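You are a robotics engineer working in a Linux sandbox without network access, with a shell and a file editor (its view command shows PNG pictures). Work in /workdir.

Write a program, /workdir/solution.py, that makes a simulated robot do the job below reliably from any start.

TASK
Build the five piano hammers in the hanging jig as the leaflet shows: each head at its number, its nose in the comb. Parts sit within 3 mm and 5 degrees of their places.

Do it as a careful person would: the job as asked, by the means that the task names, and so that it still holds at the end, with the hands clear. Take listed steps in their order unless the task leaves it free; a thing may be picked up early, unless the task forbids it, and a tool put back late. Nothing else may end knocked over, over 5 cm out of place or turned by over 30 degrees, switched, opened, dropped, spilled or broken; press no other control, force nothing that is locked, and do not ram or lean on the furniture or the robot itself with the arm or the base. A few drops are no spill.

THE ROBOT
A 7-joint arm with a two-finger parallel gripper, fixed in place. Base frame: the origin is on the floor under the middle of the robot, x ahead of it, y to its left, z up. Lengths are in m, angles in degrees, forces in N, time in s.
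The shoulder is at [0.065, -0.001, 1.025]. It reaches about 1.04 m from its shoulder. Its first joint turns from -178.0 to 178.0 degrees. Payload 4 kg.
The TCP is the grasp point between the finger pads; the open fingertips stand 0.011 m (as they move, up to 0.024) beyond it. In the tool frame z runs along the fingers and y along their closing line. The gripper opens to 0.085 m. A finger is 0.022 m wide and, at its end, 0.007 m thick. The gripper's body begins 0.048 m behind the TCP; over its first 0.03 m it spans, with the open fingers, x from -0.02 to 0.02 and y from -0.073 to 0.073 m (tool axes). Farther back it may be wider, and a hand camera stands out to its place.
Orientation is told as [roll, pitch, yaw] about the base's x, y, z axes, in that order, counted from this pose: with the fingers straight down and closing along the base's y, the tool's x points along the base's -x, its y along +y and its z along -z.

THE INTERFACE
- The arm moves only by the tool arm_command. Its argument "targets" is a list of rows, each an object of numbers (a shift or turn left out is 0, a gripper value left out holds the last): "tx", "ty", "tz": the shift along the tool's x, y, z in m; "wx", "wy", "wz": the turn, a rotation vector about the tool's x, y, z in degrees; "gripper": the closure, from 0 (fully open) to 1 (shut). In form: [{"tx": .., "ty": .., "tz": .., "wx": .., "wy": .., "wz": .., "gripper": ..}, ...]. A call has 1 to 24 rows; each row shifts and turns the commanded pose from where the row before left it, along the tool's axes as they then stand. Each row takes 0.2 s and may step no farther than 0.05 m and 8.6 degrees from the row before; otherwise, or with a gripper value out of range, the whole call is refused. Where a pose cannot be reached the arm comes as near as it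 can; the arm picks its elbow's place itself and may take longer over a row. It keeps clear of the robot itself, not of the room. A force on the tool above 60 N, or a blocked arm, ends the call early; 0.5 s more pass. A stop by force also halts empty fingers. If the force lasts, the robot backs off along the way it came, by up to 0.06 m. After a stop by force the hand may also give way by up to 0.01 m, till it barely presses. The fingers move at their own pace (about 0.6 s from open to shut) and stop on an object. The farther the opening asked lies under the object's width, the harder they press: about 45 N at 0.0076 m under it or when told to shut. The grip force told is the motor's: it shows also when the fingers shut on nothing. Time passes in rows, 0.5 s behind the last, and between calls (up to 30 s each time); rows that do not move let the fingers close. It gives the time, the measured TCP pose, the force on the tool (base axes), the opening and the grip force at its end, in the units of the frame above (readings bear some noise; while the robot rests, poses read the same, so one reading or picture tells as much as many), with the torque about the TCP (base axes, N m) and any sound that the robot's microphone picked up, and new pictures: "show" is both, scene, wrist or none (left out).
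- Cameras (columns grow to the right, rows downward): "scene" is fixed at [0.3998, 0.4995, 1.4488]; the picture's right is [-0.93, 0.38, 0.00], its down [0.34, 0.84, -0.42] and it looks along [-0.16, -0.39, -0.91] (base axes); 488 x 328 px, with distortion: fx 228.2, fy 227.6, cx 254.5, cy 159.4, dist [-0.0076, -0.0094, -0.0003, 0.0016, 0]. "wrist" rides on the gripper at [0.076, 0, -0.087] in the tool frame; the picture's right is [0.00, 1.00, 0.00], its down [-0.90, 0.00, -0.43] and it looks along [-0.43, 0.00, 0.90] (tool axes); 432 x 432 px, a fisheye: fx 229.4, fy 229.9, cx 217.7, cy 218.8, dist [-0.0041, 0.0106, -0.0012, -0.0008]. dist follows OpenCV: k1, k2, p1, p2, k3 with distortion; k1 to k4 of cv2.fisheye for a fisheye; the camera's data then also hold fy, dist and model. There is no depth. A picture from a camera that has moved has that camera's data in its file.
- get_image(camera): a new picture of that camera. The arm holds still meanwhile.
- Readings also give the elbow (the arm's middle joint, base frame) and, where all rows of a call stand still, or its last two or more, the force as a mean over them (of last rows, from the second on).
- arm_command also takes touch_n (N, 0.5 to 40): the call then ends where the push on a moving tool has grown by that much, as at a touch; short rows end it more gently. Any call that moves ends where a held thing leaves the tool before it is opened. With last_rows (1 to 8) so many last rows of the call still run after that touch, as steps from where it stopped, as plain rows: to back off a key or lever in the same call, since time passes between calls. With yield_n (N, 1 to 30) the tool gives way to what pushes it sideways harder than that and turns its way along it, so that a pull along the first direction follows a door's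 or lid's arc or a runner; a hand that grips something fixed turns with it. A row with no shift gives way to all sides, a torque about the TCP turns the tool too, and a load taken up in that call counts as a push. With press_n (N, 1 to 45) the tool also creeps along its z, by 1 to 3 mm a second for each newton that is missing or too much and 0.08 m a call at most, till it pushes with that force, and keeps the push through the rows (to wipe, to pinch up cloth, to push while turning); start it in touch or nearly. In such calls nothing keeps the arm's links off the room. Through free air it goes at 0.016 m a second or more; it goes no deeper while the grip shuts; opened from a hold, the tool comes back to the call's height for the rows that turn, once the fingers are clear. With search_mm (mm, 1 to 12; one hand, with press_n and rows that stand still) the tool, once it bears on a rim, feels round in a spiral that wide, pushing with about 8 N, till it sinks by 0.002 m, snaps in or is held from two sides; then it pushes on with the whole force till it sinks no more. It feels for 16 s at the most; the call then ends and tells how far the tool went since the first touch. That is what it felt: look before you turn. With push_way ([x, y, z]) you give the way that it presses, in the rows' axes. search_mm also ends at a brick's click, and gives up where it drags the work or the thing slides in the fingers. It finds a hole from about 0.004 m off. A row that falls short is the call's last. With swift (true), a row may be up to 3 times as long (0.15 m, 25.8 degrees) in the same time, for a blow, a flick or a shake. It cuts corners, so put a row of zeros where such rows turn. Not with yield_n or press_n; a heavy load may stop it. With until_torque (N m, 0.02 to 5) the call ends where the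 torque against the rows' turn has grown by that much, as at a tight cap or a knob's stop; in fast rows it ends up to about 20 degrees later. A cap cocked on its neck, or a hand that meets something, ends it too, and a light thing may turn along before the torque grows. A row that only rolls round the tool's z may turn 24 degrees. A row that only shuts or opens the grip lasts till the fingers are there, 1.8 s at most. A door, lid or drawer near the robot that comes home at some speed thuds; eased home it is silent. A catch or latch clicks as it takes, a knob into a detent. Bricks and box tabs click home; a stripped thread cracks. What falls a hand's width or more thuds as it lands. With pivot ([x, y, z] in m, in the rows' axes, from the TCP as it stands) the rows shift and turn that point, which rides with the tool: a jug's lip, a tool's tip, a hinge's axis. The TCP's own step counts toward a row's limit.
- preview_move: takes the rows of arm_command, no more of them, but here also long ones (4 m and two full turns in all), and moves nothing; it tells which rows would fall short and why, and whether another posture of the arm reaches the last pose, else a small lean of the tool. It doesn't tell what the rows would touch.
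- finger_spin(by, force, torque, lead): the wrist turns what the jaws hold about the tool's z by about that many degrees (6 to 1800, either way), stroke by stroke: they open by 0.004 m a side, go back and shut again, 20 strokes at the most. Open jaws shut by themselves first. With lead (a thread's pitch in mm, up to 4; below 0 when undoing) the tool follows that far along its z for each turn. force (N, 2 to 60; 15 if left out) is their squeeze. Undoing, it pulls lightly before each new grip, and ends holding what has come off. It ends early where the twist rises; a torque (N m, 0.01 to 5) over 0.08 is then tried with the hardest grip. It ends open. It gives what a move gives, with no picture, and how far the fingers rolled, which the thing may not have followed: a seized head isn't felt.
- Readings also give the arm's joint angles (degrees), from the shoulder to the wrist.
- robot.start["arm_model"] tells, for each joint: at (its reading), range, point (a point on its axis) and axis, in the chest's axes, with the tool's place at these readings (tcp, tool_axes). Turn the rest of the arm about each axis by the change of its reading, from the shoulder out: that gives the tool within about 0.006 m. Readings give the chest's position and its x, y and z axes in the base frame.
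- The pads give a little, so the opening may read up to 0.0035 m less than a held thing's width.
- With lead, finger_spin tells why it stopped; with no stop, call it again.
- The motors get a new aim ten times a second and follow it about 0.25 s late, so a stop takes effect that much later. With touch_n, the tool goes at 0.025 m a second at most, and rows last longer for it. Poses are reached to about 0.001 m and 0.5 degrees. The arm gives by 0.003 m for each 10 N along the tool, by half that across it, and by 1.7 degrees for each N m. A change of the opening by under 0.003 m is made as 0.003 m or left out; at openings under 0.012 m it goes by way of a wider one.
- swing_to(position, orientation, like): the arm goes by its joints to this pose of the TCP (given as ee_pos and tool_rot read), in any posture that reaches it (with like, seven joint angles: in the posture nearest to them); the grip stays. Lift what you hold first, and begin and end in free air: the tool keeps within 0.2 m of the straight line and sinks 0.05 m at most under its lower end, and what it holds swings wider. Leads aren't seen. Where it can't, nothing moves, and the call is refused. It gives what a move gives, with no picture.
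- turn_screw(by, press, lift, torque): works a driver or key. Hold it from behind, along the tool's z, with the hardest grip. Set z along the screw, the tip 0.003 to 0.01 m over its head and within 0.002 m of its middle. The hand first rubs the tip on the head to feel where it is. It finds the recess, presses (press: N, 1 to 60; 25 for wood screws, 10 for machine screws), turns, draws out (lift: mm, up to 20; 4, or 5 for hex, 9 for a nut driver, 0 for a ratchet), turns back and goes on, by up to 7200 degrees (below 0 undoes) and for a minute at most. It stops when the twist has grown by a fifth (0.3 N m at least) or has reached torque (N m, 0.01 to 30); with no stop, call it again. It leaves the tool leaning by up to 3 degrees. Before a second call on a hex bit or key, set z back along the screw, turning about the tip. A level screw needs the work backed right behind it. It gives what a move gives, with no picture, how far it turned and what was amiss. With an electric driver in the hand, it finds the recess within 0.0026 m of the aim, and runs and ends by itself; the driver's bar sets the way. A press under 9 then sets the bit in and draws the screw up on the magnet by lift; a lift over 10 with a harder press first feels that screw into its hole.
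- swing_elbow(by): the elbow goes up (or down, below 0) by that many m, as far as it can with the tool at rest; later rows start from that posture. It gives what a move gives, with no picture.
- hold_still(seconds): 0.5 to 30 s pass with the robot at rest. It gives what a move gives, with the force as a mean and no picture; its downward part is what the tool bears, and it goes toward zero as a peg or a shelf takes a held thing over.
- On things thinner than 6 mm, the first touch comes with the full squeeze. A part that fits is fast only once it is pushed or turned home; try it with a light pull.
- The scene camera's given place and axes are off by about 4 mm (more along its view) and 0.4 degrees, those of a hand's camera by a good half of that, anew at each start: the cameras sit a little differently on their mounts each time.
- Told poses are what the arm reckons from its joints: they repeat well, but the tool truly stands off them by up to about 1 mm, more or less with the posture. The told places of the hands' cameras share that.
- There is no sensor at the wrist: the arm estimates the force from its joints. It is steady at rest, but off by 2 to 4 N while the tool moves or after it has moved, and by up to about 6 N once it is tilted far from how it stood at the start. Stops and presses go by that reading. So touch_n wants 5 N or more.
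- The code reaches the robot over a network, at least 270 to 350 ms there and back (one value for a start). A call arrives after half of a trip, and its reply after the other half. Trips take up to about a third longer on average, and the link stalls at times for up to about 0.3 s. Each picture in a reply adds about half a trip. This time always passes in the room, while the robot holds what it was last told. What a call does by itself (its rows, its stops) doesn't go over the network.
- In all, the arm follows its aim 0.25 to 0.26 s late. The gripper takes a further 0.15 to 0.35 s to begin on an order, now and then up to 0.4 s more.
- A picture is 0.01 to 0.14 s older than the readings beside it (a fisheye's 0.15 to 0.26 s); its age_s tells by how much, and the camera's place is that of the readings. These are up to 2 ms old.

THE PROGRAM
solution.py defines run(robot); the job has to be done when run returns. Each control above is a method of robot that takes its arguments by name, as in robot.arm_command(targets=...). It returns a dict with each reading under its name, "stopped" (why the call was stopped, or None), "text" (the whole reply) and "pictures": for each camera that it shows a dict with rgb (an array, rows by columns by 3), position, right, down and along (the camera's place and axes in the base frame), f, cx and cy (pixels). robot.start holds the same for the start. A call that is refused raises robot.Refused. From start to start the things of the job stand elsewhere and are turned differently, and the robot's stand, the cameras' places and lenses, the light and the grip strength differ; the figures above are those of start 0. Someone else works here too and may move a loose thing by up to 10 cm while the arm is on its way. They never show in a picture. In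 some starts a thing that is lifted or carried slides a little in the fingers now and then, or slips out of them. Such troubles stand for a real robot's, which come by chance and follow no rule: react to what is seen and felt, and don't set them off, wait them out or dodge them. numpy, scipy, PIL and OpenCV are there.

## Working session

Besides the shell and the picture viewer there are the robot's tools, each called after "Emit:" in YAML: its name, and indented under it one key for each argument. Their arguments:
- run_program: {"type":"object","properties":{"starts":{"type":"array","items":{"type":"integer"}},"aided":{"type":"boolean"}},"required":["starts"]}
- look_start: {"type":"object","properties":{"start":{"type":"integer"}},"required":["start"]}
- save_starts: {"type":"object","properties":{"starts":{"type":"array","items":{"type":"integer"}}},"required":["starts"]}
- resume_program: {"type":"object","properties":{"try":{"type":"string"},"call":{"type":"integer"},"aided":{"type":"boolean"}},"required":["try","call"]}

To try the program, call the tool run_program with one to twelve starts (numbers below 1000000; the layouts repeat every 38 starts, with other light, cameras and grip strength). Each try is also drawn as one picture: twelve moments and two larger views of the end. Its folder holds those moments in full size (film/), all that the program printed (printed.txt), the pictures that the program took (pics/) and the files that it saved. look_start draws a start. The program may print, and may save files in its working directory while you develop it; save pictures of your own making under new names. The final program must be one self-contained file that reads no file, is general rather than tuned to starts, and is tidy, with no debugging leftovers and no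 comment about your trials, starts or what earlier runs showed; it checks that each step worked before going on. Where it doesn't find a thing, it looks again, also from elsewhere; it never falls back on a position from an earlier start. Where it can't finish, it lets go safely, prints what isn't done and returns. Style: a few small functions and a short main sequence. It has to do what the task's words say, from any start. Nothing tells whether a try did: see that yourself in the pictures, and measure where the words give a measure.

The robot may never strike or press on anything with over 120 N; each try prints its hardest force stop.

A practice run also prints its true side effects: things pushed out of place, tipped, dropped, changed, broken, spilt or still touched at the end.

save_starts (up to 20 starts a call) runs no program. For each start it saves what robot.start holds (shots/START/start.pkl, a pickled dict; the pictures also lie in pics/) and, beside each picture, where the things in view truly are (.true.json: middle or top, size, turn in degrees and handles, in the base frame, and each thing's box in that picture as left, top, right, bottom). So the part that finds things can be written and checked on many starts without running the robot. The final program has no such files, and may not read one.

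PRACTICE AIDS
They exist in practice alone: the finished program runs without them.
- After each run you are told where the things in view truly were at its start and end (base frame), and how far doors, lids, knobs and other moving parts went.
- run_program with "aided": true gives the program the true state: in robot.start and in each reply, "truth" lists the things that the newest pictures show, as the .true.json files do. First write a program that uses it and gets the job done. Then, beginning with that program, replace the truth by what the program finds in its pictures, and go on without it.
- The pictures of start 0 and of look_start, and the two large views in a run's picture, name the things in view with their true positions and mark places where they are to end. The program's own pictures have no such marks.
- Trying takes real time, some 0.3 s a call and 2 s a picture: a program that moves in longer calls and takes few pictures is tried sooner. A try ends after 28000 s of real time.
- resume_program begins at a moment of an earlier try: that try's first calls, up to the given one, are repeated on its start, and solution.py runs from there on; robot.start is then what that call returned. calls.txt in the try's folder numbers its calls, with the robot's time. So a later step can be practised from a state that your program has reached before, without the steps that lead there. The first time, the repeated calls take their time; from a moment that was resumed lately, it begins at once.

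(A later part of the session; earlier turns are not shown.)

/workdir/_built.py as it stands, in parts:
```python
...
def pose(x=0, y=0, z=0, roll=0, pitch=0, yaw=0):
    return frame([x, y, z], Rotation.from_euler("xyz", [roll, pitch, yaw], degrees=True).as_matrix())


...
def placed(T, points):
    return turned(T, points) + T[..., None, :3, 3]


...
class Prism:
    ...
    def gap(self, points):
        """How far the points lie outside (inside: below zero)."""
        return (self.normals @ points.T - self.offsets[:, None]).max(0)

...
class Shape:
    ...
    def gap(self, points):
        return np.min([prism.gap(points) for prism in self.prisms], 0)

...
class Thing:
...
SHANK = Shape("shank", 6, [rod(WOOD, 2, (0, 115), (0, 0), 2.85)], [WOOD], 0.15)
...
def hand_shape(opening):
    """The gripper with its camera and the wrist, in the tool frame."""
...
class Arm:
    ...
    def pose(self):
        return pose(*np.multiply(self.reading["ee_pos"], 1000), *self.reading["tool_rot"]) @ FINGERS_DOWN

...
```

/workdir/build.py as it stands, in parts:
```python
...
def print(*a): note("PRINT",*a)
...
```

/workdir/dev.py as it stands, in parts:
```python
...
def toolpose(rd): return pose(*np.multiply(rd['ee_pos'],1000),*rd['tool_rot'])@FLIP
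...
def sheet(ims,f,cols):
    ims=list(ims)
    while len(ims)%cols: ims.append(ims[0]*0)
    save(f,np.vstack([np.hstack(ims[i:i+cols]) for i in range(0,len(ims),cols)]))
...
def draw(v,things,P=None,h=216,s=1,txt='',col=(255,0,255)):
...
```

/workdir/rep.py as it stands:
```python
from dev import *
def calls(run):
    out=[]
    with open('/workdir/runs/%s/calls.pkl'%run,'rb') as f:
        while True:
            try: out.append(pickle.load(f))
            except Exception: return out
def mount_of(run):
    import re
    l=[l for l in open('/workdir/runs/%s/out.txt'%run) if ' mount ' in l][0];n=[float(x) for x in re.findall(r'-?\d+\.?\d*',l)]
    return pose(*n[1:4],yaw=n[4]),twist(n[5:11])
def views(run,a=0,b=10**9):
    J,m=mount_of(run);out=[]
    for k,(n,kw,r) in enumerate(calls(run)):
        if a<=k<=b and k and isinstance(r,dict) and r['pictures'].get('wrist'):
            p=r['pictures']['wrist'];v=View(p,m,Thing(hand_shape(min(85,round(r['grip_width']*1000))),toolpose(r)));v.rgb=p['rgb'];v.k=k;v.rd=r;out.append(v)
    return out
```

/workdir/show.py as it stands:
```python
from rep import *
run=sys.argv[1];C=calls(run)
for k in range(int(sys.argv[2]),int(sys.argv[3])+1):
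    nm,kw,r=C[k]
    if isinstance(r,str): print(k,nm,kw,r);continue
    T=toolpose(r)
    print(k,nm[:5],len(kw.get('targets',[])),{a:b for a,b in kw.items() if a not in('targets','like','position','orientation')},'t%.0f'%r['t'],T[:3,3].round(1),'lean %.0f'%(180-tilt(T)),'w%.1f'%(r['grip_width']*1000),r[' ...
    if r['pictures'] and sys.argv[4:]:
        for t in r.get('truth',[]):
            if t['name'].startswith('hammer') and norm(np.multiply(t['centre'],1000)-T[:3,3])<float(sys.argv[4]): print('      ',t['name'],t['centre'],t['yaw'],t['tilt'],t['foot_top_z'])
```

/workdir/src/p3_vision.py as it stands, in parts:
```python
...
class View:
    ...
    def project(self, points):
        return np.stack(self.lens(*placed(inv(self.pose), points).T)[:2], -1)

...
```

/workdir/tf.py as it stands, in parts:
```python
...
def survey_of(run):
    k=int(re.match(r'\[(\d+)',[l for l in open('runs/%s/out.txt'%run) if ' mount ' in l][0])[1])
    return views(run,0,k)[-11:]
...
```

```bash
cd /workdir; grep -H "SLID" runs/*/out.txt | sed 's/runs\///; s/\/out.txt//' | cut -c1-150; echo; grep -h "  load" runs/01[3-8]*/out.txt | wc -l; ls *.py
```

```text
013_start14:[297]   load [ 0.1 -0.2 -0.   0.   0.1  0. ] 0.54 SLID [ 4.5 -0.2 -4.2  0.2 -8.9  0. ] 0.67
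013_start14:[396]   load [ 0.   0.3 -0.  -0.   0.   0. ] 0.49 SLID [ 11.5   0.3  -8.3   0.1 -12.1   0. ] 0.65
013_start37:[329]   load [ 0.1 -0.   0.   0.1 -0.2  0. ] 0.57 SLID [  1.8  -0.1 -11.3   0.    4.    0. ] 0.70
013_start4:[406]   load [ 0.   0.3 -0.  -0.1 -0.1 -0. ] 0.58 SLID [-2.3  0.2 -1.7  0.2 -7.   0. ] 0.70
013_start4:[465]   load [-0.3 -0.1 -0.1 -0.1  0.3  0. ] 0.48 SLID [ 4.1 -0.   3.  -0.  -3.8  0. ] 0.60
013_start5:[303]   load [ 0.2  0.4 -0.   0.2 -0.1  0. ] 0.67 SLID [ 6.7  0.4 -9.2  0.2 -9.   0.1] 0.79
016_start106:[67]   load [ 0.  -0.  -0.1 -0.  -0.   0. ] 0.47 SLID [-1.9  0.  -1.  -0.1 -2.3  0. ] 0.58
018_start117:[125]   load [ 0.1 -0.6  0.7 -0.1  0.2 -0. ] 0.47 SLID [  0.2  -0.4  -6.6  -0.2 -41.4  -0.2] 0.67
018_start144:[457]   load [ 0.7 -0.4  0.6  0.2 -1.3 -0. ] 0.62 SLID [ 0.6 -0.5  7.6  0.   0.3 -0. ] 0.73

360
_built.py
build.py
cal.py
caljig.py
dev.py
drops.py
ed.py
endt.py
findjig.py
fitlib.py
geo.py
lib0.py
lib1.py
lint.py
mkres.py
models_param.py
mont.py
moved.py
prep.py
rep.py
replay.py
sheet.py
show.py
slides.py
solution.py
state.py
t1.py
t2.py
t3.py
t4.py
t5.py
t_find.py
t_jig.py
t_plan.py
tf.py
tp.py
truths.py
up.py
x1.py
xf.py
xr.py
xs.py
```

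```bash
cd /workdir; awk -F'[][]' '$2>=436 && $2<=565' runs/018_start144/out.txt | grep -v "still?\|press" | cut -c1-170
```

```text
[444]   inspect [ 1.1  1.4  0.   0.9 -0.5 -0. ] low 6.0 edges 0.70
[444]    fit shank [344. 394. 803.] tilt 1 colour 0.45 edges 0.70 views 4
[447]   at [ 0.4  0.1 -0.   0.3  0.1  0. ]
[448]   gripped 0.0055 force [-1.8, -0.5, 1.5]
[452]   carried at 55 60
[457]   load [ 0.7 -0.4  0.6  0.2 -1.3 -0. ] 0.62 SLID [ 0.6 -0.5  7.6  0.   0.3 -0. ] 0.73
[461]   load [-0.1 -0.1 -0.2 -0.1 -0.  -0. ] 0.76 alt [10.5 -0.2 -5.8 -0.2 -4.9  0. ] 0.76
[462]   load [ 0.1 -0.1 -0.1 -0.1 -0.  -0. ] 0.75 alt [ 2.4 -0.1 -3.  -0.1 -0.8  0. ] 0.77
[462]   jig [-0.07  0.04  0.12  0.   -0.    0.  ] 0.76
[462]   under [ 0.54  0.01 -0.14 -0.13 -0.42 -0.09] mouth [ 0.38  0.06 -0.14] 0.76
[464]   off [ 0.3  0.8  4.  -0.4  0.2 -0.2] [29.9, 27.8, 10.3, 96.4, -5.5, 56.2, -137.9]
[465]   off [ 1.   1.   3.6 -0.4  0.3 -0.2] [29.8, 27.9, 10.2, 96.4, -5.7, 56.1, -137.7]
[466]   at [0.8 0.8 0.3 0.  0.1 0.1]
[482]   short -8.4
[484]   off [-1.6 -1.1 -8.3  0.6 -0.5  0.1] [28.5, 28.7, 8.6, 96.2, -5.2, 56.5, -137.8]
[489]   seated [-0.  -0.5  0.2 -0.  -0.6 -0. ] 0.24
[489] PRINT Looking again, because the shank 66 may not have stayed in its place.
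[520]   gone shank [479. 178. 836.]
[520]    fit shank [404. 145. 752.] tilt 81 colour 0.79 edges 0.83 views 5
[520]   found shank [-76. -76.  12.] tilt 81
[520] MOVE shank to shank 66 t 1223.4 w 5.7 cost 0.0 0.3 lean 0 0
[528]   inspect [ 0.3  0.4  0.   0.2 -0.2  0. ] low 6.0 edges 0.70
[528]    fit shank [306. 387. 804.] tilt 0 colour 0.48 edges 0.70 views 4
[531]   at [ 0.1 -0.2  0.3  0.1 -0.   0.2]
[532]   gripped 0.0055 force [0.2, 1.3, 1.3]
[536]   carried at 55 60
[541]   load [ 0.5 -0.4  0.3  0.1  0.6  0. ] 0.72 alt [ 3.4 -0.5  2.9  0.  -1.5  0. ] 0.70
[542]   load [ 0. -0.  0. -0.  0. -0.] 0.75 alt [-1.  -0.1  7.5 -0.  -0.9 -0. ] 0.70
[542]   jig [-0.1   0.    0.13  0.   -0.    0.01] 0.78
[542]   under [ 0.12 -0.36 -0.09  0.11 -0.43 -0.44] mouth [-0.05 -0.41 -0.09] 0.78
[544]   at [ 0.1  0.1 -0.5 -0.1  0.2 -0.2]
[556]   short -0.0
[562]   seated [-0.1 -0.8  0.4 -1.2 -0.2 -0. ] 0.73
[562] PRINT Looking again, because no part for shank 88 is within reach.
```

```bash
cd /workdir; cat slides.py; python show.py 018_start144 448 489 130 | grep -v butt | cut -c1-170 | awk 'NR<48 || NR>62'
```

```text
from rep import *
for run in sys.argv[1:]:
    C=calls(run);held=False;first=None;n=0;last=[]
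    for k,(nm,kw,r) in enumerate(C):
        if not isinstance(r,dict) or not k: continue
        g=[row['gripper'] for row in kw.get('targets',[]) if 'gripper' in row]
        T=toolpose(r);loc=lambda t:placed(inv(T),np.array([t['centre']])*1000)[0]
        if g:
            held=g[0]==1 and r['grip_width']>.002;k0=k;n+=held
            if held: t=min((t for t in last if t['name'].startswith('hammer')),key=lambda t:norm(loc(t)-(0,0,30)));name,size,first,tl=t['name'],t['size'],loc(t),t['tilt']
        if r['stopped'] and 'left' in r['stopped']: print(run,k,'LEFT; gripped at',k0,'pick no',n,name,nm,'z',r['ee_pos'][2]);held=False
        if r.get('truth') and r['pictures']:
            last=r['truth'];c=[t for t in last if held and t['name']==name and t['size']==size]
            if c:
                t=min(c,key=lambda t:norm(loc(t)-first));p=loc(t)
                if norm(p-first)>2.2: print(run,k,name,'pick',n,'gripped',k0,'moved',(p-first).round(1),'tilt',tl,t['tilt']);first=p;tl=t['tilt']
    print(run,'picks',n)
448 arm_c 3 {} t1032 [345.3 394.5 866.8] lean 1 w5.5 [-1.8, -0.5, 1.5] [54 35  0 93  0 52 76] 
449 arm_c 4 {} t1034 [345.  393.8 896.1] lean 0 w5.5 [0.4, -0.7, 0.4] [53 32  0 91  0 56 75] 
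450 arm_c 2 {} t1036 [345.  394.2 921.9] lean 1 w5.5 [-0.1, -0.1, 0.0] [53 31 -1 88  0 61 76] 
451 swing 0 {} t1042 [399.4 287.4 939.7] lean 0 w5.5 [-1.6, 0.6, 0.1] [ 43  24   4  96  -2  60 -33] 
452 swing 0 {} t1049 [419.6 178.7 952.9] lean 0 w5.5 [-0.3, 0.1, 0.7] [  33   18    8  103   -3   59 -143] 
453 arm_c 5 {} t1051 [479.8 178.1 954. ] lean 0 w5.5 [-2.7, 0.7, 1.2] [  29   25    9   93   -4   63 -139] 
454 arm_c 3 {'show': 'wrist'} t1052 [479.6 179.6 952.7] lean 0 w5.5 [-2.6, 1.4, 1.2] [  29   25    9   93   -4   63 -139] 
       hammer shank [0.481, 0.181, 0.89] 30.0 0 [0.832, 0.947]
       hammer shank [0.48, 0.22, 0.835] 29.0 0 [0.778, 0.893]
455 arm_c 3 {'show': 'wrist'} t1054 [506.1 163.4 953.9] lean 0 w5.5 [-0.6, 0.1, 1.0] [  26   27   10   89   -5   65 -135] 
       hammer shank [0.507, 0.165, 0.891] 30.0 1 [0.833, 0.948]
456 arm_c 4 {'show': 'wrist'} t1056 [453.  193.6 953.2] lean 0 w5.5 [0.6, -0.3, 0.2] [  33   23    9   96   -4   62 -142] 
       hammer shank [0.454, 0.195, 0.89] 30.0 0 [0.833, 0.948]
       hammer shank [0.48, 0.22, 0.835] 29.0 0 [0.778, 0.893]
457 arm_c 2 {} t1058 [480.4 178.4 953.6] lean 0 w5.5 [-1.3, 0.2, 0.8] [  30   25   10   93   -5   63 -139] 
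458 arm_c 3 {'show': 'wrist'} t1061 [479.2 178.7 945.5] lean 0 w5.5 [-0.1, -1.1, 0.7] [  30   25   10   94   -4   62 -139] 
       hammer shank [0.48, 0.18, 0.882] 30.0 0 [0.825, 0.94]
       hammer shank [0.48, 0.22, 0.835] 29.0 0 [0.778, 0.893]
459 arm_c 3 {'show': 'wrist'} t1063 [506.1 163.2 946.3] lean 0 w5.5 [-0.9, -1.2, 0.0] [  27   28   10   89   -5   64 -135] 
       hammer shank [0.507, 0.165, 0.883] 30.0 0 [0.825, 0.94]
       hammer shank [0.48, 0.22, 0.835] 29.0 0 [0.778, 0.893]
460 arm_c 4 {'show': 'wrist'} t1065 [453.9 193.5 945.1] lean 0 w5.5 [-0.7, 0.6, 2.1] [  33   23   10   97   -4   60 -142] 
       hammer shank [0.455, 0.195, 0.882] 30.0 0 [0.824, 0.939]
       hammer shank [0.48, 0.22, 0.835] 29.0 0 [0.778, 0.893]
461 arm_c 2 {} t1066 [480.  178.  945.7] lean 0 w5.5 [-0.9, -0.5, 1.1] [  30   25   10   93   -5   62 -138] 
462 arm_c 4 {'show': 'wrist', 'touch_n': 10} t1070 [480.1 178.6 921.3] lean 0 w5.5 [0.7, 0.5, 2.1] [  30   27   10   96   -5   58 -138] 
       hammer shank [0.481, 0.18, 0.858] 30.0 0 [0.8, 0.915]
       hammer shank [0.48, 0.22, 0.835] 29.0 0 [0.778, 0.893]
       hammer shank [0.48, 0.262, 0.835] 30.0 0 [0.778, 0.893]
463 arm_c 2 {'touch_n': 10} t1073 [480.2 178.6 921.4] lean 1 w5.5 [1.4, 0.6, 1.3] [  30   27   10   95   -5   59 -138] 
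464 arm_c 3 {'touch_n': 10} t1075 [481.4 178.2 912.3] lean 0 w5.5 [1.2, 0.3, 7.5] [  30   28   10   96   -6   56 -138] 
465 arm_c 2 {'touch_n': 10} t1076 [481.9 178.8 911.9] lean 0 w5.5 [0.8, 0.3, 14.5] [  30   28   10   96   -6   56 -138] 
466 arm_c 2 {'touch_n': 10} t1077 [481.7 178.7 908.6] lean 0 w5.5 [1.4, 0.0, 15.9] [  28   28    8   96   -5   56 -138] 
467 arm_c 2 {} t1079 [481.4 178.6 906.3] lean 0 w5.5 [1.2, -0.4, 15.9] [  28   28    8   96   -5   56 -138] 
468 arm_c 2 {} t1080 [481.3 178.2 905.5] lean 0 w5.5 [1.2, -0.4, 16.1] [  28   28    8   97   -5   55 -138] 
469 arm_c 2 {} t1081 [481.4 178.2 902.9] lean 0 w5.5 [0.4, 0.0, 16.2] [  28   29    8   97   -5   55 -138] 
470 arm_c 2 {} t1083 [480.9 178.  900.9] lean 0 w5.5 [0.7, 0.3, 16.5] [  28   29    8   97   -5   55 -138] 
471 arm_c 2 {} t1084 [481.3 178.2 898.6] lean 0 w5.5 [0.4, 0.6, 16.2] [  28   29    8   97   -5   54 -138] 
472 arm_c 2 {} t1085 [481.3 178.  897. ] lean 0 w5.5 [0.2, 0.4, 16.5] [  28   29    8   97   -5   54 -138] 
473 arm_c 2 {} t1086 [481.1 178.3 895.6] lean 0 w5.5 [-0.1, 0.4, 16.4] [  28   29    8   98   -5   54 -138] 
474 arm_c 2 {} t1088 [481.4 178.5 894.7] lean 0 w5.5 [-0.2, 0.4, 16.7] [  28   29    8   97   -5   54 -138] 
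475 arm_c 2 {} t1089 [481.6 178.8 893.1] lean 0 w5.5 [-0.3, 0.3, 16.0] [  28   30    8   98   -5   54 -138] 
476 arm_c 2 {} t1090 [481.6 179.1 891.1] lean 0 w5.5 [-0.5, -0.1, 15.3] [  28   30    8   98   -5   53 -138] 
477 arm_c 2 {} t1092 [481.2 178.5 889. ] lean 0 w5.5 [0.3, -0.3, 15.3] [  28   30    8   98   -5   53 -138] 
478 arm_c 2 {} t1093 [481.  178.5 887.6] lean 0 w5.5 [0.2, -0.4, 15.4] [  28   30    8   98   -5   53 -138] 
479 arm_c 2 {} t1094 [481.  178.5 887.1] lean 0 w5.5 [0.1, -0.4, 16.0] [  28   30    8   98   -5   52 -138] 
480 arm_c 2 {} t1096 [481.  178.7 885.1] lean 0 w5.5 [0.0, -0.5, 16.1] [  28   30    8   98   -5   52 -138] 
```

```bash
cd /workdir; export OMP_NUM_THREADS=1 OPENBLAS_NUM_THREADS=1; time python slides.py $(ls runs | grep -E "^01[3-8]") 2>&1 | cut -c1-130
```

```text
013_start0 451 hammer shank pick 9 gripped 443 moved [-0.8 -0.8 -2. ] tilt 0 0
013_start0 858 LEFT; gripped at 854 pick no 24 hammer head swing_to z 0.9543
013_start0 picks 24
013_start11 picks 5
013_start14 48 hammer head pick 1 gripped 43 moved [ 0.6  2.4 -0.2] tilt 11 0
013_start14 307 hammer shank pick 9 gripped 290 moved [ 2.5 -1.2 -0.2] tilt 0 2
013_start14 319 hammer shank pick 9 gripped 290 moved [ 3.1 -0.3 -1.1] tilt 2 6
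013_start14 picks 13
013_start19 457 hammer shank pick 10 gripped 450 moved [-0.3 -2.2 -0.6] tilt 0 0
013_start19 picks 15
013_start2 picks 2
013_start3 picks 7
013_start30 87 LEFT; gripped at 78 pick no 2 hammer butt arm_command z 0.8376
013_start30 174 LEFT; gripped at 171 pick no 3 hammer butt swing_to z 0.9569
013_start30 494 hammer head pick 9 gripped 490 moved [ 1.  -0.2  9. ] tilt 8 16
013_start30 picks 9
013_start37 152 hammer butt pick 4 gripped 145 moved [ 0.2 -2.4 -0.2] tilt 0 0
013_start37 picks 21
013_start4 404 hammer shank pick 8 gripped 397 moved [ 0.3  1.7 -1.8] tilt 0 1
013_start4 736 hammer head pick 16 gripped 732 moved [ 0.3 -0.3  9.4] tilt 2 18
013_start4 picks 16
013_start5 565 LEFT; gripped at 561 pick no 15 hammer shank swing_to z 1.0576
013_start5 picks 24
013_start6 87 hammer head pick 1 gripped 83 moved [2.7 1.9 0.5] tilt 14 1
013_start6 115 hammer butt pick 2 gripped 110 moved [ 0.9  2.  -0. ] tilt 0 0
013_start6 183 hammer butt pick 4 gripped 176 moved [ 1.8 -1.7 -0.4] tilt 0 0
013_start6 249 hammer butt pick 6 gripped 245 moved [ 1.9  2.7 -0.2] tilt 0 1
013_start6 314 hammer butt pick 7 gripped 307 moved [ 1.2  2.4 -0.9] tilt 0 0
013_start6 411 hammer shank pick 10 gripped 404 moved [-1.2  3.4 -0.8] tilt 0 1
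013_start6 picks 11
013_start9 picks 0
014_start19 picks 2
015_start38 picks 0
015_start39 picks 0
015_start40 picks 0
015_start41 picks 0
015_start42 picks 0
015_start43 picks 0
015_start44 picks 0
015_start45 picks 0
015_start46 picks 0
015_start47 picks 0
015_start48 picks 0
015_start49 picks 0
016_start106 63 hammer butt pick 1 gripped 44 moved [-0.6  0.7  2.1] tilt 0 1
016_start106 90 hammer butt pick 1 gripped 44 moved [ 2.5 -0.5  0.5] tilt 1 4
016_start106 255 LEFT; gripped at 252 pick no 5 hammer butt swing_to z 0.9719
016_start106 picks 5
016_start113 picks 8
016_start76 picks 17
016_start79 picks 0
016_start81 43 LEFT; gripped at 42 pick no 1 hammer butt arm_command z 0.8127
016_start81 picks 9
016_start85 168 LEFT; gripped at 163 pick no 4 hammer butt swing_to z 0.9656
016_start85 278 LEFT; gripped at 261 pick no 5 hammer butt swing_to z 0.9712
016_start85 picks 8
017_start57 picks 7
018_start117 picks 3
018_start123 425 LEFT; gripped at 421 pick no 9 hammer shank swing_to z 0.9403
018_start123 picks 10
018_start144 picks 11
real	0m10.641s
user	0m5.748s
sys	0m2.916s
```

```bash
cd /workdir; export OMP_NUM_THREADS=1 OPENBLAS_NUM_THREADS=1
cat > t5.py <<'E'
from rep import *
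ims=[]
for run,a,b in (('018_start117',122,124),('018_start144',454,456),('013_start4',736,738),('013_start4',695,712)):
    for v in views(run,a,b)[:4]:
        ims.append(draw(v,[],placed(v.hand.pose,np.array([[0,0,45.]]))[0],75,2,'%s %d'%(run,v.k)))
sheet(ims,'a.png',5)
E
python t5.py; awk -F'[][]' '$2>=730 && $2<=790' runs/013_start4/out.txt | grep -v "still?\|press" | cut -c1-170;awk -F'[][]' '$2>=488 && $2<=520' runs/013_start30/out.txt | grep -v "still?\|press" | cut -c1-170
```

```text
[731]   at [-0.   0.3  0.1 -0.2 -0.2  0.1]
[732]   gripped 0.0113 force [2.3, -4.3, 0.4]
[736]    unmoved? shank 56 0.62 0.83
[739]   stopped: stopped in row 4: the force on the tool changed by as much as was asked; the commanded pose now lies on the row's line, as far along as the tool got
[739] PRINT shank 88: the hand was stopped: stopped in row 4: the force on the tool changed by as much as was asked; the commanded pose now lies on the row's line, as far
[743]    unmoved? shank 56 0.80 0.83
[746]   stopped: stopped in row 3: the force on the tool changed by as much as was asked; the commanded pose now lies on the row's line, as far along as the tool got
[746] PRINT shank 88: the hand was stopped: stopped in row 3: the force on the tool changed by as much as was asked; the commanded pose now lies on the row's line, as far
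[750]    unmoved? shank 56 0.62 0.84
[753]   stopped: stopped in row 3: the force on the tool changed by as much as was asked; the commanded pose now lies on the row's line, as far along as the tool got
[753] PRINT shank 88: the hand was stopped: stopped in row 3: the force on the tool changed by as much as was asked; the commanded pose now lies on the row's line, as far
[757]    unmoved? shank 56 0.67 0.83
[760]   stopped: stopped in row 4: the force on the tool changed by as much as was asked; the commanded pose now lies on the row's line, as far along as the tool got
[760] PRINT shank 88: the hand was stopped: stopped in row 4: the force on the tool changed by as much as was asked; the commanded pose now lies on the row's line, as far
[764]    unmoved? shank 56 0.62 0.79
[767]   stopped: stopped in row 3: the force on the tool changed by as much as was asked; the commanded pose now lies on the row's line, as far along as the tool got
[767] PRINT shank 88: the hand was stopped: stopped in row 3: the force on the tool changed by as much as was asked; the commanded pose now lies on the row's line, as far
[771]    unmoved? shank 56 0.77 0.83
[774]   stopped: stopped in row 3: the force on the tool changed by as much as was asked; the commanded pose now lies on the row's line, as far along as the tool got
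[774] PRINT shank 88: the hand was stopped: stopped in row 3: the force on the tool changed by as much as was asked; the commanded pose now lies on the row's line, as far
[778]    unmoved? shank 56 0.61 0.83
[781]   stopped: stopped in row 3: the force on the tool changed by as much as was asked; the commanded pose now lies on the row's line, as far along as the tool got
[781] PRINT shank 88: the hand was stopped: stopped in row 3: the force on the tool changed by as much as was asked; the commanded pose now lies on the row's line, as far
[785]    unmoved? shank 56 0.84 0.81
[788]   stopped: stopped in row 4: the force on the tool changed by as much as was asked; the commanded pose now lies on the row's line, as far along as the tool got
[788] PRINT shank 88: the hand was stopped: stopped in row 4: the force on the tool changed by as much as was asked; the commanded pose now lies on the row's line, as far
[489]   at [ 0.4  0.3  0.8 -0.2 -0.3  0.3]
[490]   gripped 0.0109 force [0.3, 0.4, 1.0]
[494]    unmoved? head 1 153 0.82 0.68
[494]    unmoved? butt 82 0.47 0.62
[497]   stopped: stopped in row 4: the force on the tool changed by as much as was asked; the commanded pose now lies on the row's line, as far along as the tool got
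[497] PRINT butt 44: the hand was stopped: stopped in row 4: the force on the tool changed by as much as was asked; the commanded pose now lies on the row's line, as far 
[501]    unmoved? head 1 146 0.75 0.69
[501]    unmoved? butt 82 0.47 0.61
[504]   stopped: stopped in row 4: the force on the tool changed by as much as was asked; the commanded pose now lies on the row's line, as far along as the tool got
[504] PRINT butt 44: the hand was stopped: stopped in row 4: the force on the tool changed by as much as was asked; the commanded pose now lies on the row's line, as far 
[508]    unmoved? head 1 148 0.80 0.70
[508]    unmoved? butt 82 0.52 0.62
[511]   stopped: stopped in row 3: the force on the tool changed by as much as was asked; the commanded pose now lies on the row's line, as far along as the tool got
[511] PRINT butt 44: the hand was stopped: stopped in row 3: the force on the tool changed by as much as was asked; the commanded pose now lies on the row's line, as far 
[515]    unmoved? head 1 141 0.76 0.71
[515]    unmoved? butt 83 0.57 0.63
[518]   stopped: stopped in row 4: the force on the tool changed by as much as was asked; the commanded pose now lies on the row's line, as far along as the tool got
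[518] PRINT butt 44: the hand was stopped: stopped in row 4: the force on the tool changed by as much as was asked; the commanded pose now lies on the row's line, as far 
```

View /workdir/v/a.png

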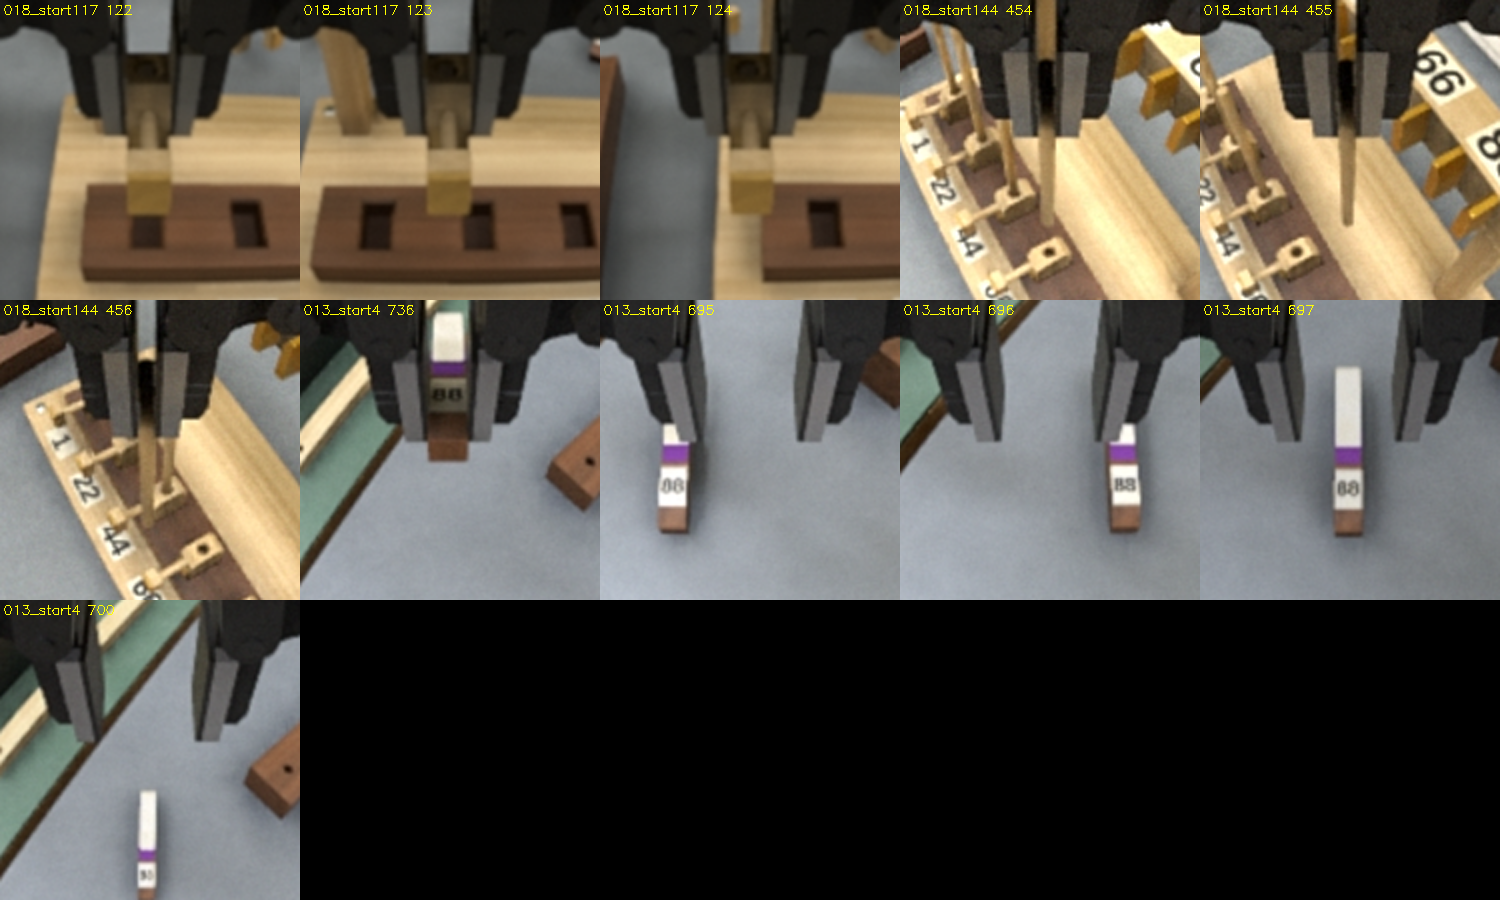

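```bash
cd /workdir; cat state.py truths.py | head -70; awk -F'[][]' '$2>=357 && $2<=570' runs/018_start123/out.txt | grep -v "press" | awk '!/still\?/ || $NF<0.5' | cut -c1-170
```

```text
from dev import *
SH={s.name:s for s in (JIG,BLOCK,BOARD,LEAFLET,*PARTS)}
def start_of(run):
    with open('/workdir/runs/%s/calls.pkl'%run,'rb') as f: return pickle.load(f)[2]
class Dummy:
    Refused=KeyError
    def __init__(s,st): s.start=st
def bench_of(run,s):
    b=Bench(Arm(Dummy(start_of(run))));f=lambda t:Thing(SH[t[0]],t[1])
    b.jig=Thing(JIG,s['jig']);b.loose=[f(t) for t in s['loose']];b.seated={x:f(s['seated'][x.name]) for x in SEATS if x.name in s['seated']};b.clutter=s['clutter'];b.arm.load=s['load'] and f(s['load']);b.arm.reading=s['reading'];b.arm.mount=s['mount'];return b
def snaps(run): return pickle.load(open('/workdir/st/%s.pkl'%run,'rb'))
import json,pickle,sys
def things(i):
    out={}
    for c in ('scene','wrist'):
        for t in json.load(open(f'/workdir/shots/{i}/pics/000_{c}.true.json'))['things']:
            out[(t['name'],tuple(t['centre']))]=t
    return list(out.values())
if __name__=='__main__':
    names=set()
    for i in range(38):
        T=things(i); d=pickle.load(open(f'/workdir/shots/{i}/start.pkl','rb'))
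        print('==',i,d['ee_pos'],d['tool_rot'],'chest',d['chest position'][2])
        for t in T:
            names.add(t['name'])
            if t['name'] not in('hammer shank','hammer butt') and not (t['name']=='hammer head' and t['tilt']==3 and abs(t['centre'][2]-.778)<.002): print('   ',t['name'],t['centre'],t['size'][2] if t['name']=='hammer head' else t['size'],t['yaw'],t['tilt'],t['foot_top_z'])
    print(names)
[357]   seated [ 0.3 -0.1  0.1  0.2 -0.2 -0. ] 0.77
[357] MOVE shank to shank 22 t 829.3 w 5.7 cost 0.0 0.3 lean 0 0
[366]   inspect [ 0.3 -0.6 -0.  -0.4 -0.2  0. ] low 6.0 edges 0.59
[366]    fit shank [300. 445. 803.] tilt 0 colour 0.43 edges 0.59 views 4
[366] PRINT Looking again, because the shank does not lie as it seemed to.
[409]   found shank [ -4. 232.  63.] tilt 0
[409] MOVE shank to shank 22 t 1005.0 w 5.7 cost 0.0 0.3 lean 0 0
[417]   inspect [ 0.3 -0.4 -0.  -0.2 -0.1 -0. ] low 6.0 edges 0.63
[417]    fit shank [300. 445. 804.] tilt 0 colour 0.40 edges 0.63 views 4
[420]   at [ 0.1  0.1  0.2 -0.  -0.1  0.1]
[421]   gripped 0.0056 force [-0.2, -1.7, -1.9]
[425]   stopped: the held thing left the tool; the commanded pose is now the measured one
[425] PRINT Looking again, because the shank slipped out of the fingers.
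[452]    fit shank [370. 349. 774.] tilt 122 colour 0.49 edges 0.77 views 5
[452]   found shank [-22. 115.  34.] tilt 122
[452] MOVE shank to (array([-155.,   55.,    5.]), 'tilt 90') t 1133.5 w 5.7 cost 4.7 26.3 lean 32 0
[455]    still? shank 1 0.42
[459]   inspect [-1.   0.1 -0.7 -0.   0.2 -0. ] low 1.4 edges 0.58
[459]    fit shank [369. 350. 774.] tilt 58 colour 0.37 edges 0.58 views 4
[462]   at [-0.1  0.8 -0.2  0.1  0.1 -0.1]
[463]   gripped 0.0 force [-0.8, -1.8, 3.2]
[464] PRINT Looking again, because the fingers missed the shank.
[493]    still? shank 4 0.12
[493]   gone shank [407. 343. 836.]
[493]    fit shank [368. 347. 773.] tilt 122 colour 0.21 edges 0.72 views 5
[493]   found shank [-25. 115.  33.] tilt 122
[493] MOVE shank to shank 1 t 1285.0 w 5.7 cost 0.0 0.3 lean 0 0
[497]    still? shank 1 0.33
[497]    still? shank 1 0.44
[501]   inspect [ 0.1 -1.2 -0.  -0.8  0.1 -0. ] low 6.0 edges 0.67
[501]    fit shank [359. 498. 803.] tilt 1 colour 0.53 edges 0.67 views 4
[504]   at [ 0.4  0.   0.1 -0.2 -0.1  0.3]
[505]   gripped 0.0056 force [-1.8, -2.1, -0.3]
[509]   carried at 55 0
[514]   load [ 0.1  0.2 -0.1 -0.1  1.  -0. ] 0.56 alt [-3.5  0.3  2.1 -0.  -6.5  0. ] 0.43
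[514]    still? shank 3 0.35
[514] PRINT Looking again, because the shank has moved.
[517]   carried at 55 0
[522]   load [ 1.   0.4  0.8 -0.   0.3  0. ] 0.52 alt [-1.9  0.5  5.1 -0.   1.1  0. ] 0.53
[541]    fit shank [381. 170. 743.] tilt 89 colour 0.96 edges 0.53 views 3
[541]    fit shank [383. 165. 743.] tilt 90 colour 0.95 edges 0.48 views 3
[541]    fit shank [383. 165. 743.] tilt 90 colour 0.95 edges 0.49 views 3
[541]    fit shank [380. 170. 743.] tilt 89 colour 0.95 edges 0.53 views 3
[541]    fit shank [383. 165. 743.] tilt 90 colour 0.95 edges 0.49 views 3
[541]    fit shank [383. 165. 743.] tilt 90 colour 0.94 edges 0.51 views 3
[541]    fit shank [383. 165. 743.] tilt 90 colour 0.94 edges 0.50 views 3
[541]    fit shank [383. 165. 743.] tilt 90 colour 0.95 edges 0.49 views 3
[541]    fit shank [343.  80. 743.] tilt 90 colour 0.03 edges 0.32 views 3
[541]    fit shank [383. 165. 743.] tilt 90 colour 0.95 edges 0.48 views 3
[541] PRINT Looking again, because the shank did not stay as it was put.
[569]    still? butt 4 0.33
[569]   gone butt [398. 334. 774.]
```

```bash
cd /workdir; export OMP_NUM_THREADS=1 OPENBLAS_NUM_THREADS=1
cat > t5.py <<'E'
from rep import *
ims=[];run='018_start123'
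P=np.array([369,350,774.])
for v in views(run,426,493):
    tr=[(t['centre'],t['tilt'],t['yaw']) for t in v.rd['truth'] if t['name']=='hammer shank' and norm(np.multiply(t['centre'],1000)-P)<90]
    d=norm(v.pose[:3,3]-P);print(v.k,round(d),tr)
    if d<330 and abs(v.project(P[None])[0]-216).max()<190: ims.append(draw(v,[],P,100,2,'%d'%(v.k)))
sheet(ims[:12],'a.png',4)
E
python t5.py
```

```text
429 452 [([0.37, 0.349, 0.771], 59, -19.0), ([0.407, 0.342, 0.835], 0, 45.0)]
431 460 [([0.37, 0.349, 0.771], 59, -19.0), ([0.407, 0.342, 0.835], 0, 45.0)]
434 384 [([0.37, 0.349, 0.771], 59, -19.0), ([0.407, 0.342, 0.835], 0, 45.0)]
436 407 [([0.37, 0.349, 0.771], 59, -19.0), ([0.407, 0.342, 0.835], 0, 45.0)]
438 270 [([0.37, 0.349, 0.771], 59, -19.0), ([0.407, 0.342, 0.835], 0, 45.0)]
440 302 [([0.37, 0.349, 0.771], 59, -19.0), ([0.407, 0.342, 0.835], 0, 45.0)]
442 343 [([0.37, 0.349, 0.771], 59, -19.0), ([0.407, 0.342, 0.835], 0, 45.0)]
445 301 [([0.37, 0.349, 0.771], 59, -19.0), ([0.407, 0.342, 0.835], 0, 45.0)]
448 380 [([0.37, 0.349, 0.771], 59, -19.0), ([0.407, 0.342, 0.835], 0, 45.0)]
450 357 [([0.37, 0.349, 0.771], 59, -19.0), ([0.407, 0.342, 0.835], 0, 45.0)]
452 415 [([0.37, 0.349, 0.771], 59, -19.0), ([0.407, 0.342, 0.835], 0, 45.0)]
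455 269 [([0.37, 0.349, 0.771], 59, -19.0), ([0.407, 0.342, 0.835], 0, 45.0)]
456 161 [([0.37, 0.349, 0.771], 59, -19.0), ([0.407, 0.342, 0.835], 0, 45.0)]
457 166 [([0.37, 0.349, 0.771], 59, -19.0), ([0.407, 0.342, 0.835], 0, 45.0)]
458 165 [([0.37, 0.349, 0.771], 59, -19.0), ([0.407, 0.342, 0.835], 0, 45.0)]
470 453 [([0.368, 0.347, 0.771], 60, 34.0), ([0.406, 0.333, 0.837], 8, 42.0)]
472 460 [([0.368, 0.347, 0.771], 60, 34.0), ([0.406, 0.333, 0.837], 8, 42.0)]
475 383 [([0.368, 0.347, 0.771], 60, 34.0), ([0.406, 0.333, 0.837], 8, 42.0)]
477 407 [([0.368, 0.347, 0.771], 60, 34.0), ([0.406, 0.333, 0.837], 8, 42.0)]
479 270 [([0.368, 0.347, 0.771], 60, 34.0), ([0.406, 0.333, 0.837], 8, 42.0)]
481 301 [([0.368, 0.347, 0.771], 60, 34.0), ([0.406, 0.333, 0.837], 8, 42.0)]
483 342 [([0.368, 0.347, 0.771], 60, 34.0), ([0.406, 0.333, 0.837], 8, 42.0)]
486 301 [([0.368, 0.347, 0.771], 60, 34.0), ([0.406, 0.333, 0.837], 8, 42.0)]
489 379 [([0.368, 0.347, 0.771], 60, 34.0), ([0.406, 0.333, 0.837], 8, 42.0)]
491 357 [([0.368, 0.347, 0.771], 60, 34.0), ([0.406, 0.333, 0.837], 8, 42.0)]
493 416 [([0.368, 0.347, 0.771], 60, 34.0), ([0.406, 0.333, 0.837], 8, 42.0)]
```

View /workdir/v/a.png

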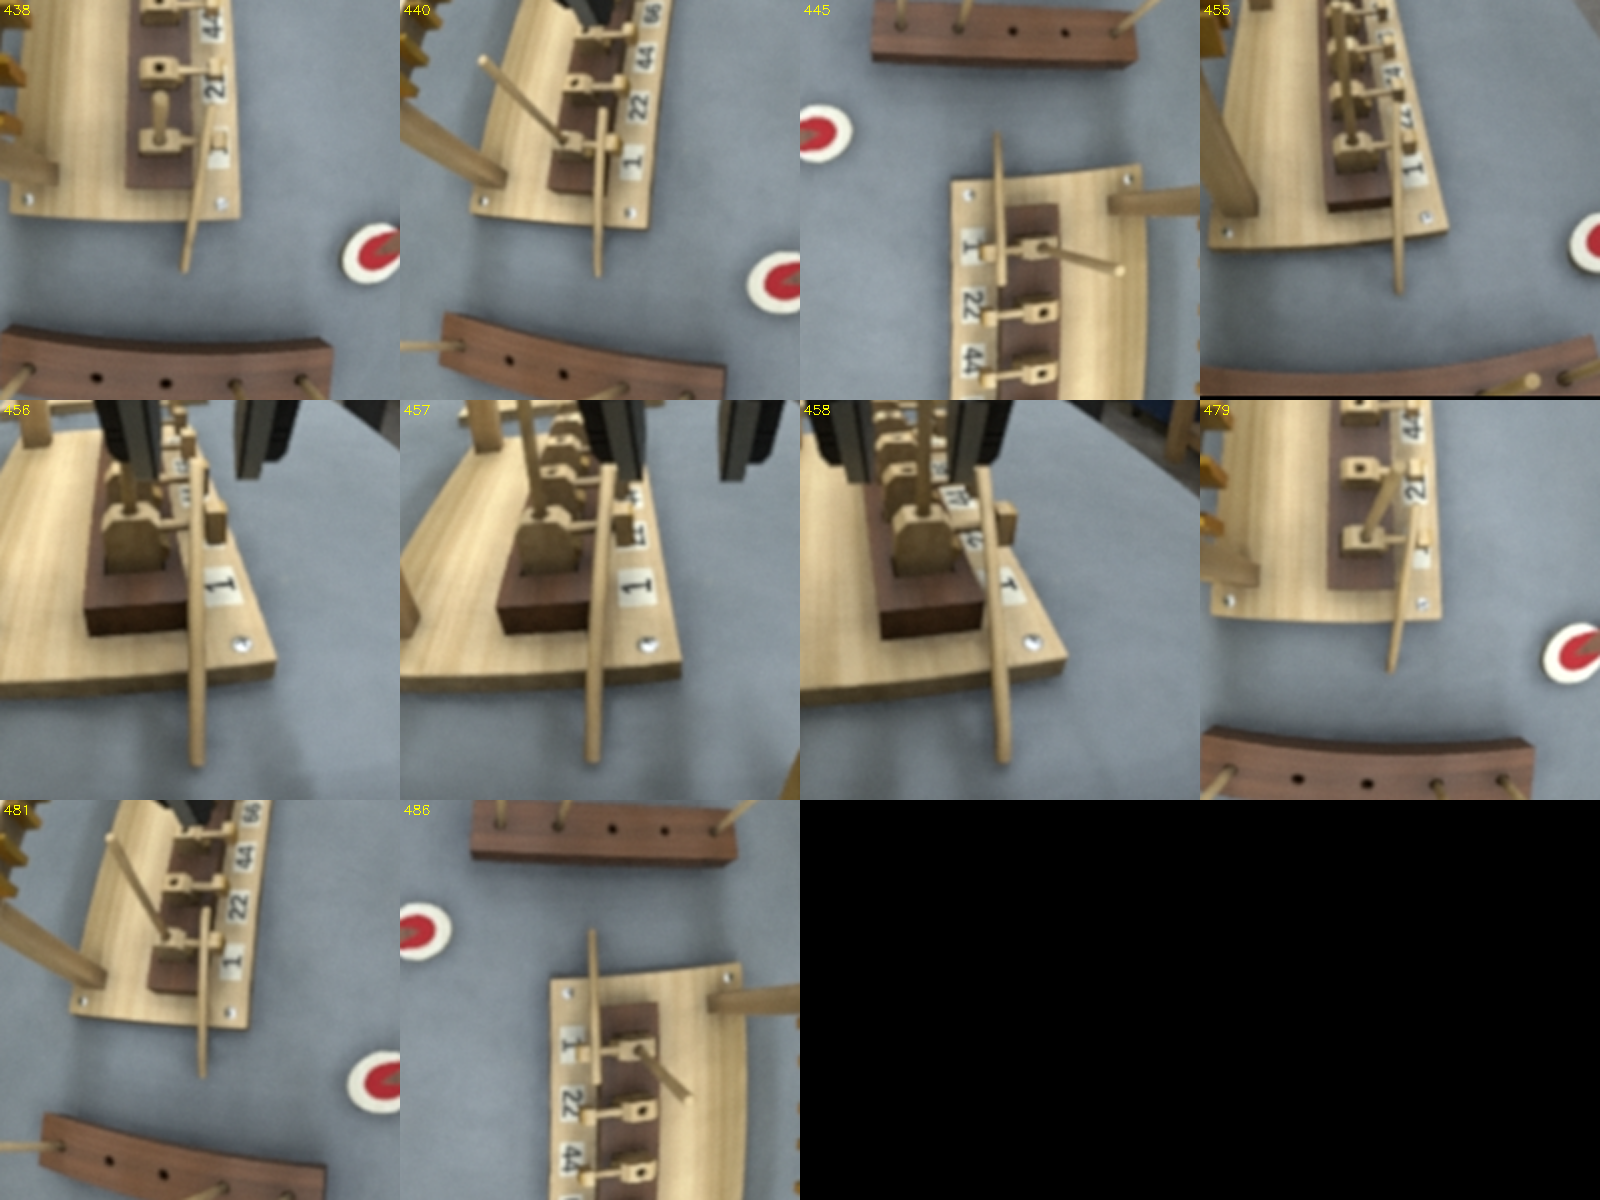

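```bash
cd /workdir; export OMP_NUM_THREADS=1 OPENBLAS_NUM_THREADS=1; python show.py 018_start123 453 470 | cut -c1-170
cat > t5.py <<'E'
from rep import *
run='018_start123';C=calls(run);J,m=mount_of(run)
for k in (456,457,458,460,461,462,463,464,465):
    r=C[k][2];T=toolpose(r);w=min(85,round(r['grip_width']*1000))
    s1=Thing(SHANK,J@pose(0,84,38));h=Thing(hand_shape(w),T)
    c=placed(s1.pose,SHANK.cloud);g=np.array([p.gap(placed(inv(T),c)).min() for p in h.shape.prisms])
    print(k,w,'gap to shank1 %.1f prism %d'%(g.min(),g.argmin()),'tcp in jig',placed(inv(J),T[None,:3,3])[0].round(1),'z',(inv(J)@T)[:3,2].round(2),'y',(inv(J)@T)[:3,1].round(2),'shank top in tool',placed(inv(T),placed(s1.pose,np.array([[0,0,115.]])))[0].round(1), 'fallen mid',placed(inv(T),np.array([[370,349,771.]]))[0].round(1))
for v in views(run,456,470): print(v.k,[(t['name'][7:],t['centre'],t['tilt'],t['yaw']) for t in v.rd['truth'] if t['name'].startswith('hammer') and norm(np.multiply(t['centre'],1000)-(400,335,800))<50])
E
python t5.py
```

```text
453 arm_c 3 {} t1166 [446.3 121.7 959.7] lean 0 w21.6 [-1.7, -2.3, -2.4] [ 19  18   2 102  -1  60 -62] 
454 swing 0 {} t1173 [362.7 358.1 980.8] lean 32 w21.6 [-0.6, -3.0, -2.3] [67 35  0 78 27 85 52] 
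455 arm_c 3 {'show': 'wrist'} t1174 [362.9 357.9 980.7] lean 32 w21.6 [-0.7, -3.1, -2.4] [67 35  0 78 27 85 52] 
456 arm_c 8 {'show': 'wrist'} t1177 [363.8 357.  846.4] lean 32 w21.6 [-0.7, -2.6, -0.4] [68 45  2 87 28 68 45] 
457 arm_c 3 {'show': 'wrist'} t1178 [338.6 340.  847.2] lean 32 w21.6 [-1.1, -1.8, -2.1] [70 43  2 93 29 66 41] 
458 arm_c 4 {'show': 'wrist'} t1180 [387.5 376.3 846.1] lean 32 w21.6 [0.0, -1.0, -0.4] [66 48  2 81 29 70 47] 
459 arm_c 2 {} t1182 [362.9 358.3 847.2] lean 32 w21.6 [-1.5, -1.0, -2.1] [68 45  1 87 29 68 44] 
460 arm_c 4 {'touch_n': 10} t1186 [363.  358.2 819.6] lean 32 w21.6 [-0.4, -1.1, -2.0] [68 48  1 88 29 65 43] 
461 arm_c 4 {'touch_n': 10} t1188 [362.9 359.5 795. ] lean 32 w21.1 [-1.7, -1.7, -1.3] [68 50  2 88 30 62 41] 
462 arm_c 2 {'touch_n': 10} t1190 [362.1 358.4 790.3] lean 32 w21.6 [-0.2, -0.7, -1.4] [68 51  2 89 29 61 41] 
463 arm_c 3 {} t1192 [361.7 359.4 792. ] lean 31 w0.0 [-0.8, -1.8, 3.2] [68 50  2 89 29 61 41] 
464 arm_c 3 {} t1193 [362.2 358.5 790.4] lean 32 w20.8 [-0.2, -2.1, -1.3] [68 50  2 89 30 61 41] 
465 arm_c 5 {} t1195 [362.3 358.5 821.1] lean 32 w20.8 [0.4, -1.3, -1.6] [68 47  2 88 29 64 42] 
466 arm_c 5 {} t1197 [363.1 359.3 980.9] lean 32 w20.8 [-1.2, -3.3, -0.8] [68 35  1 78 26 85 53] 
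467 arm_c 3 {} t1199 [363.2 359.4 980.6] lean 32 w85.2 [-1.1, -3.2, -0.7] [68 36  1 78 26 85 53] 
468 swing 0 {} t1206 [ 413.   315.4 1038.1] lean 18 w85.2 [-1.4, -2.7, -3.0] [ 61  32  20  69   5  91 -52] 
469 swing 0 {} t1212 [ 466.6  283.3 1120.3] lean 0 w85.2 [-1.5, -2.5, -1.4] [  54   27   36   61  -16   96 -158] 
470 arm_c 3 {'show': 'wrist'} t1213 [ 466.5  283.6 1119.9] lean 0 w85.2 [-1.4, -2.9, -1.1] [  54   27   36   61  -16   96 -158] 
456 22 gap to shank1 10.5 prism 9 tcp in jig [-20.6 124.6 106.4] z [-0.08 -0.53 -0.85] y [ 0.99 -0.14 -0.01] shank top in tool [-56.4  25.9 -19.8] fallen mid [31.6  0.7 69.2]
457 22 gap to shank1 28.9 prism 12 tcp in jig [-50.5 130.4 107.2] z [-0.07 -0.53 -0.85] y [ 0.99 -0.14  0.  ] shank top in tool [-57.1  56.7 -18.2] fallen mid [30.7 30.4 70.8]
458 22 gap to shank1 11.0 prism 6 tcp in jig [  9.8 121.4 106.1] z [-0.07 -0.53 -0.85] y [ 0.99 -0.14  0.  ] shank top in tool [-57.5  -4.2 -19.3] fallen mid [ 30.3 -30.5  69.6]
460 22 gap to shank1 11.2 prism 9 tcp in jig [-20.4 126.   79.6] z [-0.08 -0.52 -0.85] y [ 0.99 -0.15 -0.01] shank top in tool [-71.7  25.8 -42. ] fallen mid [16.   0.4 47.3]
461 21 gap to shank1 11.4 prism 9 tcp in jig [-19.5 127.   55. ] z [-0.08 -0.52 -0.85] y [ 0.99 -0.15  0.  ] shank top in tool [-85.4  25.8 -62.2] fallen mid [ 1.9 -0.6 27.1]
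462 22 gap to shank1 13.5 prism 9 tcp in jig [-20.9 126.8  50.3] z [-0.08 -0.52 -0.85] y [ 0.99 -0.15  0.  ] shank top in tool [-87.5  27.1 -66.4] fallen mid [-0.2  0.7 22.9]
463 0 gap to shank1 16.5 prism 9 tcp in jig [-20.4 127.7  52. ] z [-0.08 -0.51 -0.85] y [ 0.99 -0.15  0.  ] shank top in tool [-86.9  26.8 -65.3] fallen mid [-0.5  0.4 24.9]
464 21 gap to shank1 13.5 prism 9 tcp in jig [-20.7 126.7  50.4] z [-0.07 -0.52 -0.85] y [ 0.99 -0.15  0.  ] shank top in tool [-87.4  27.  -66.4] fallen mid [-0.2  0.5 23. ]
465 21 gap to shank1 11.0 prism 9 tcp in jig [-20.6 126.7  81.1] z [-0.07 -0.52 -0.85] y [ 0.99 -0.15  0.  ] shank top in tool [-71.1  26.9 -40.5] fallen mid [15.9  0.3 49. ]
456 [('butt', [0.428, 0.304, 0.774], 0, -45.0), ('shank', [0.37, 0.349, 0.771], 59, -19.0), ('butt', [0.398, 0.333, 0.774], 0, -45.0), ('shank', [0.407, 0.342, 0.835], 0, 45.0)]
457 [('butt', [0.428, 0.304, 0.774], 0, -45.0), ('shank', [0.37, 0.349, 0.771], 59, -19.0), ('butt', [0.398, 0.333, 0.774], 0, -45.0), ('shank', [0.407, 0.342, 0.835], 0, 45.0)]
458 [('butt', [0.428, 0.304, 0.774], 0, -45.0), ('shank', [0.37, 0.349, 0.771], 59, -19.0), ('butt', [0.398, 0.333, 0.774], 0, -45.0), ('shank', [0.407, 0.342, 0.835], 0, 45.0)]
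470 [('butt', [0.428, 0.304, 0.774], 0, -45.0), ('shank', [0.368, 0.347, 0.771], 60, 34.0), ('butt', [0.398, 0.332, 0.775], 6, -45.0), ('shank', [0.406, 0.333, 0.837], 8, 42.0)]
```

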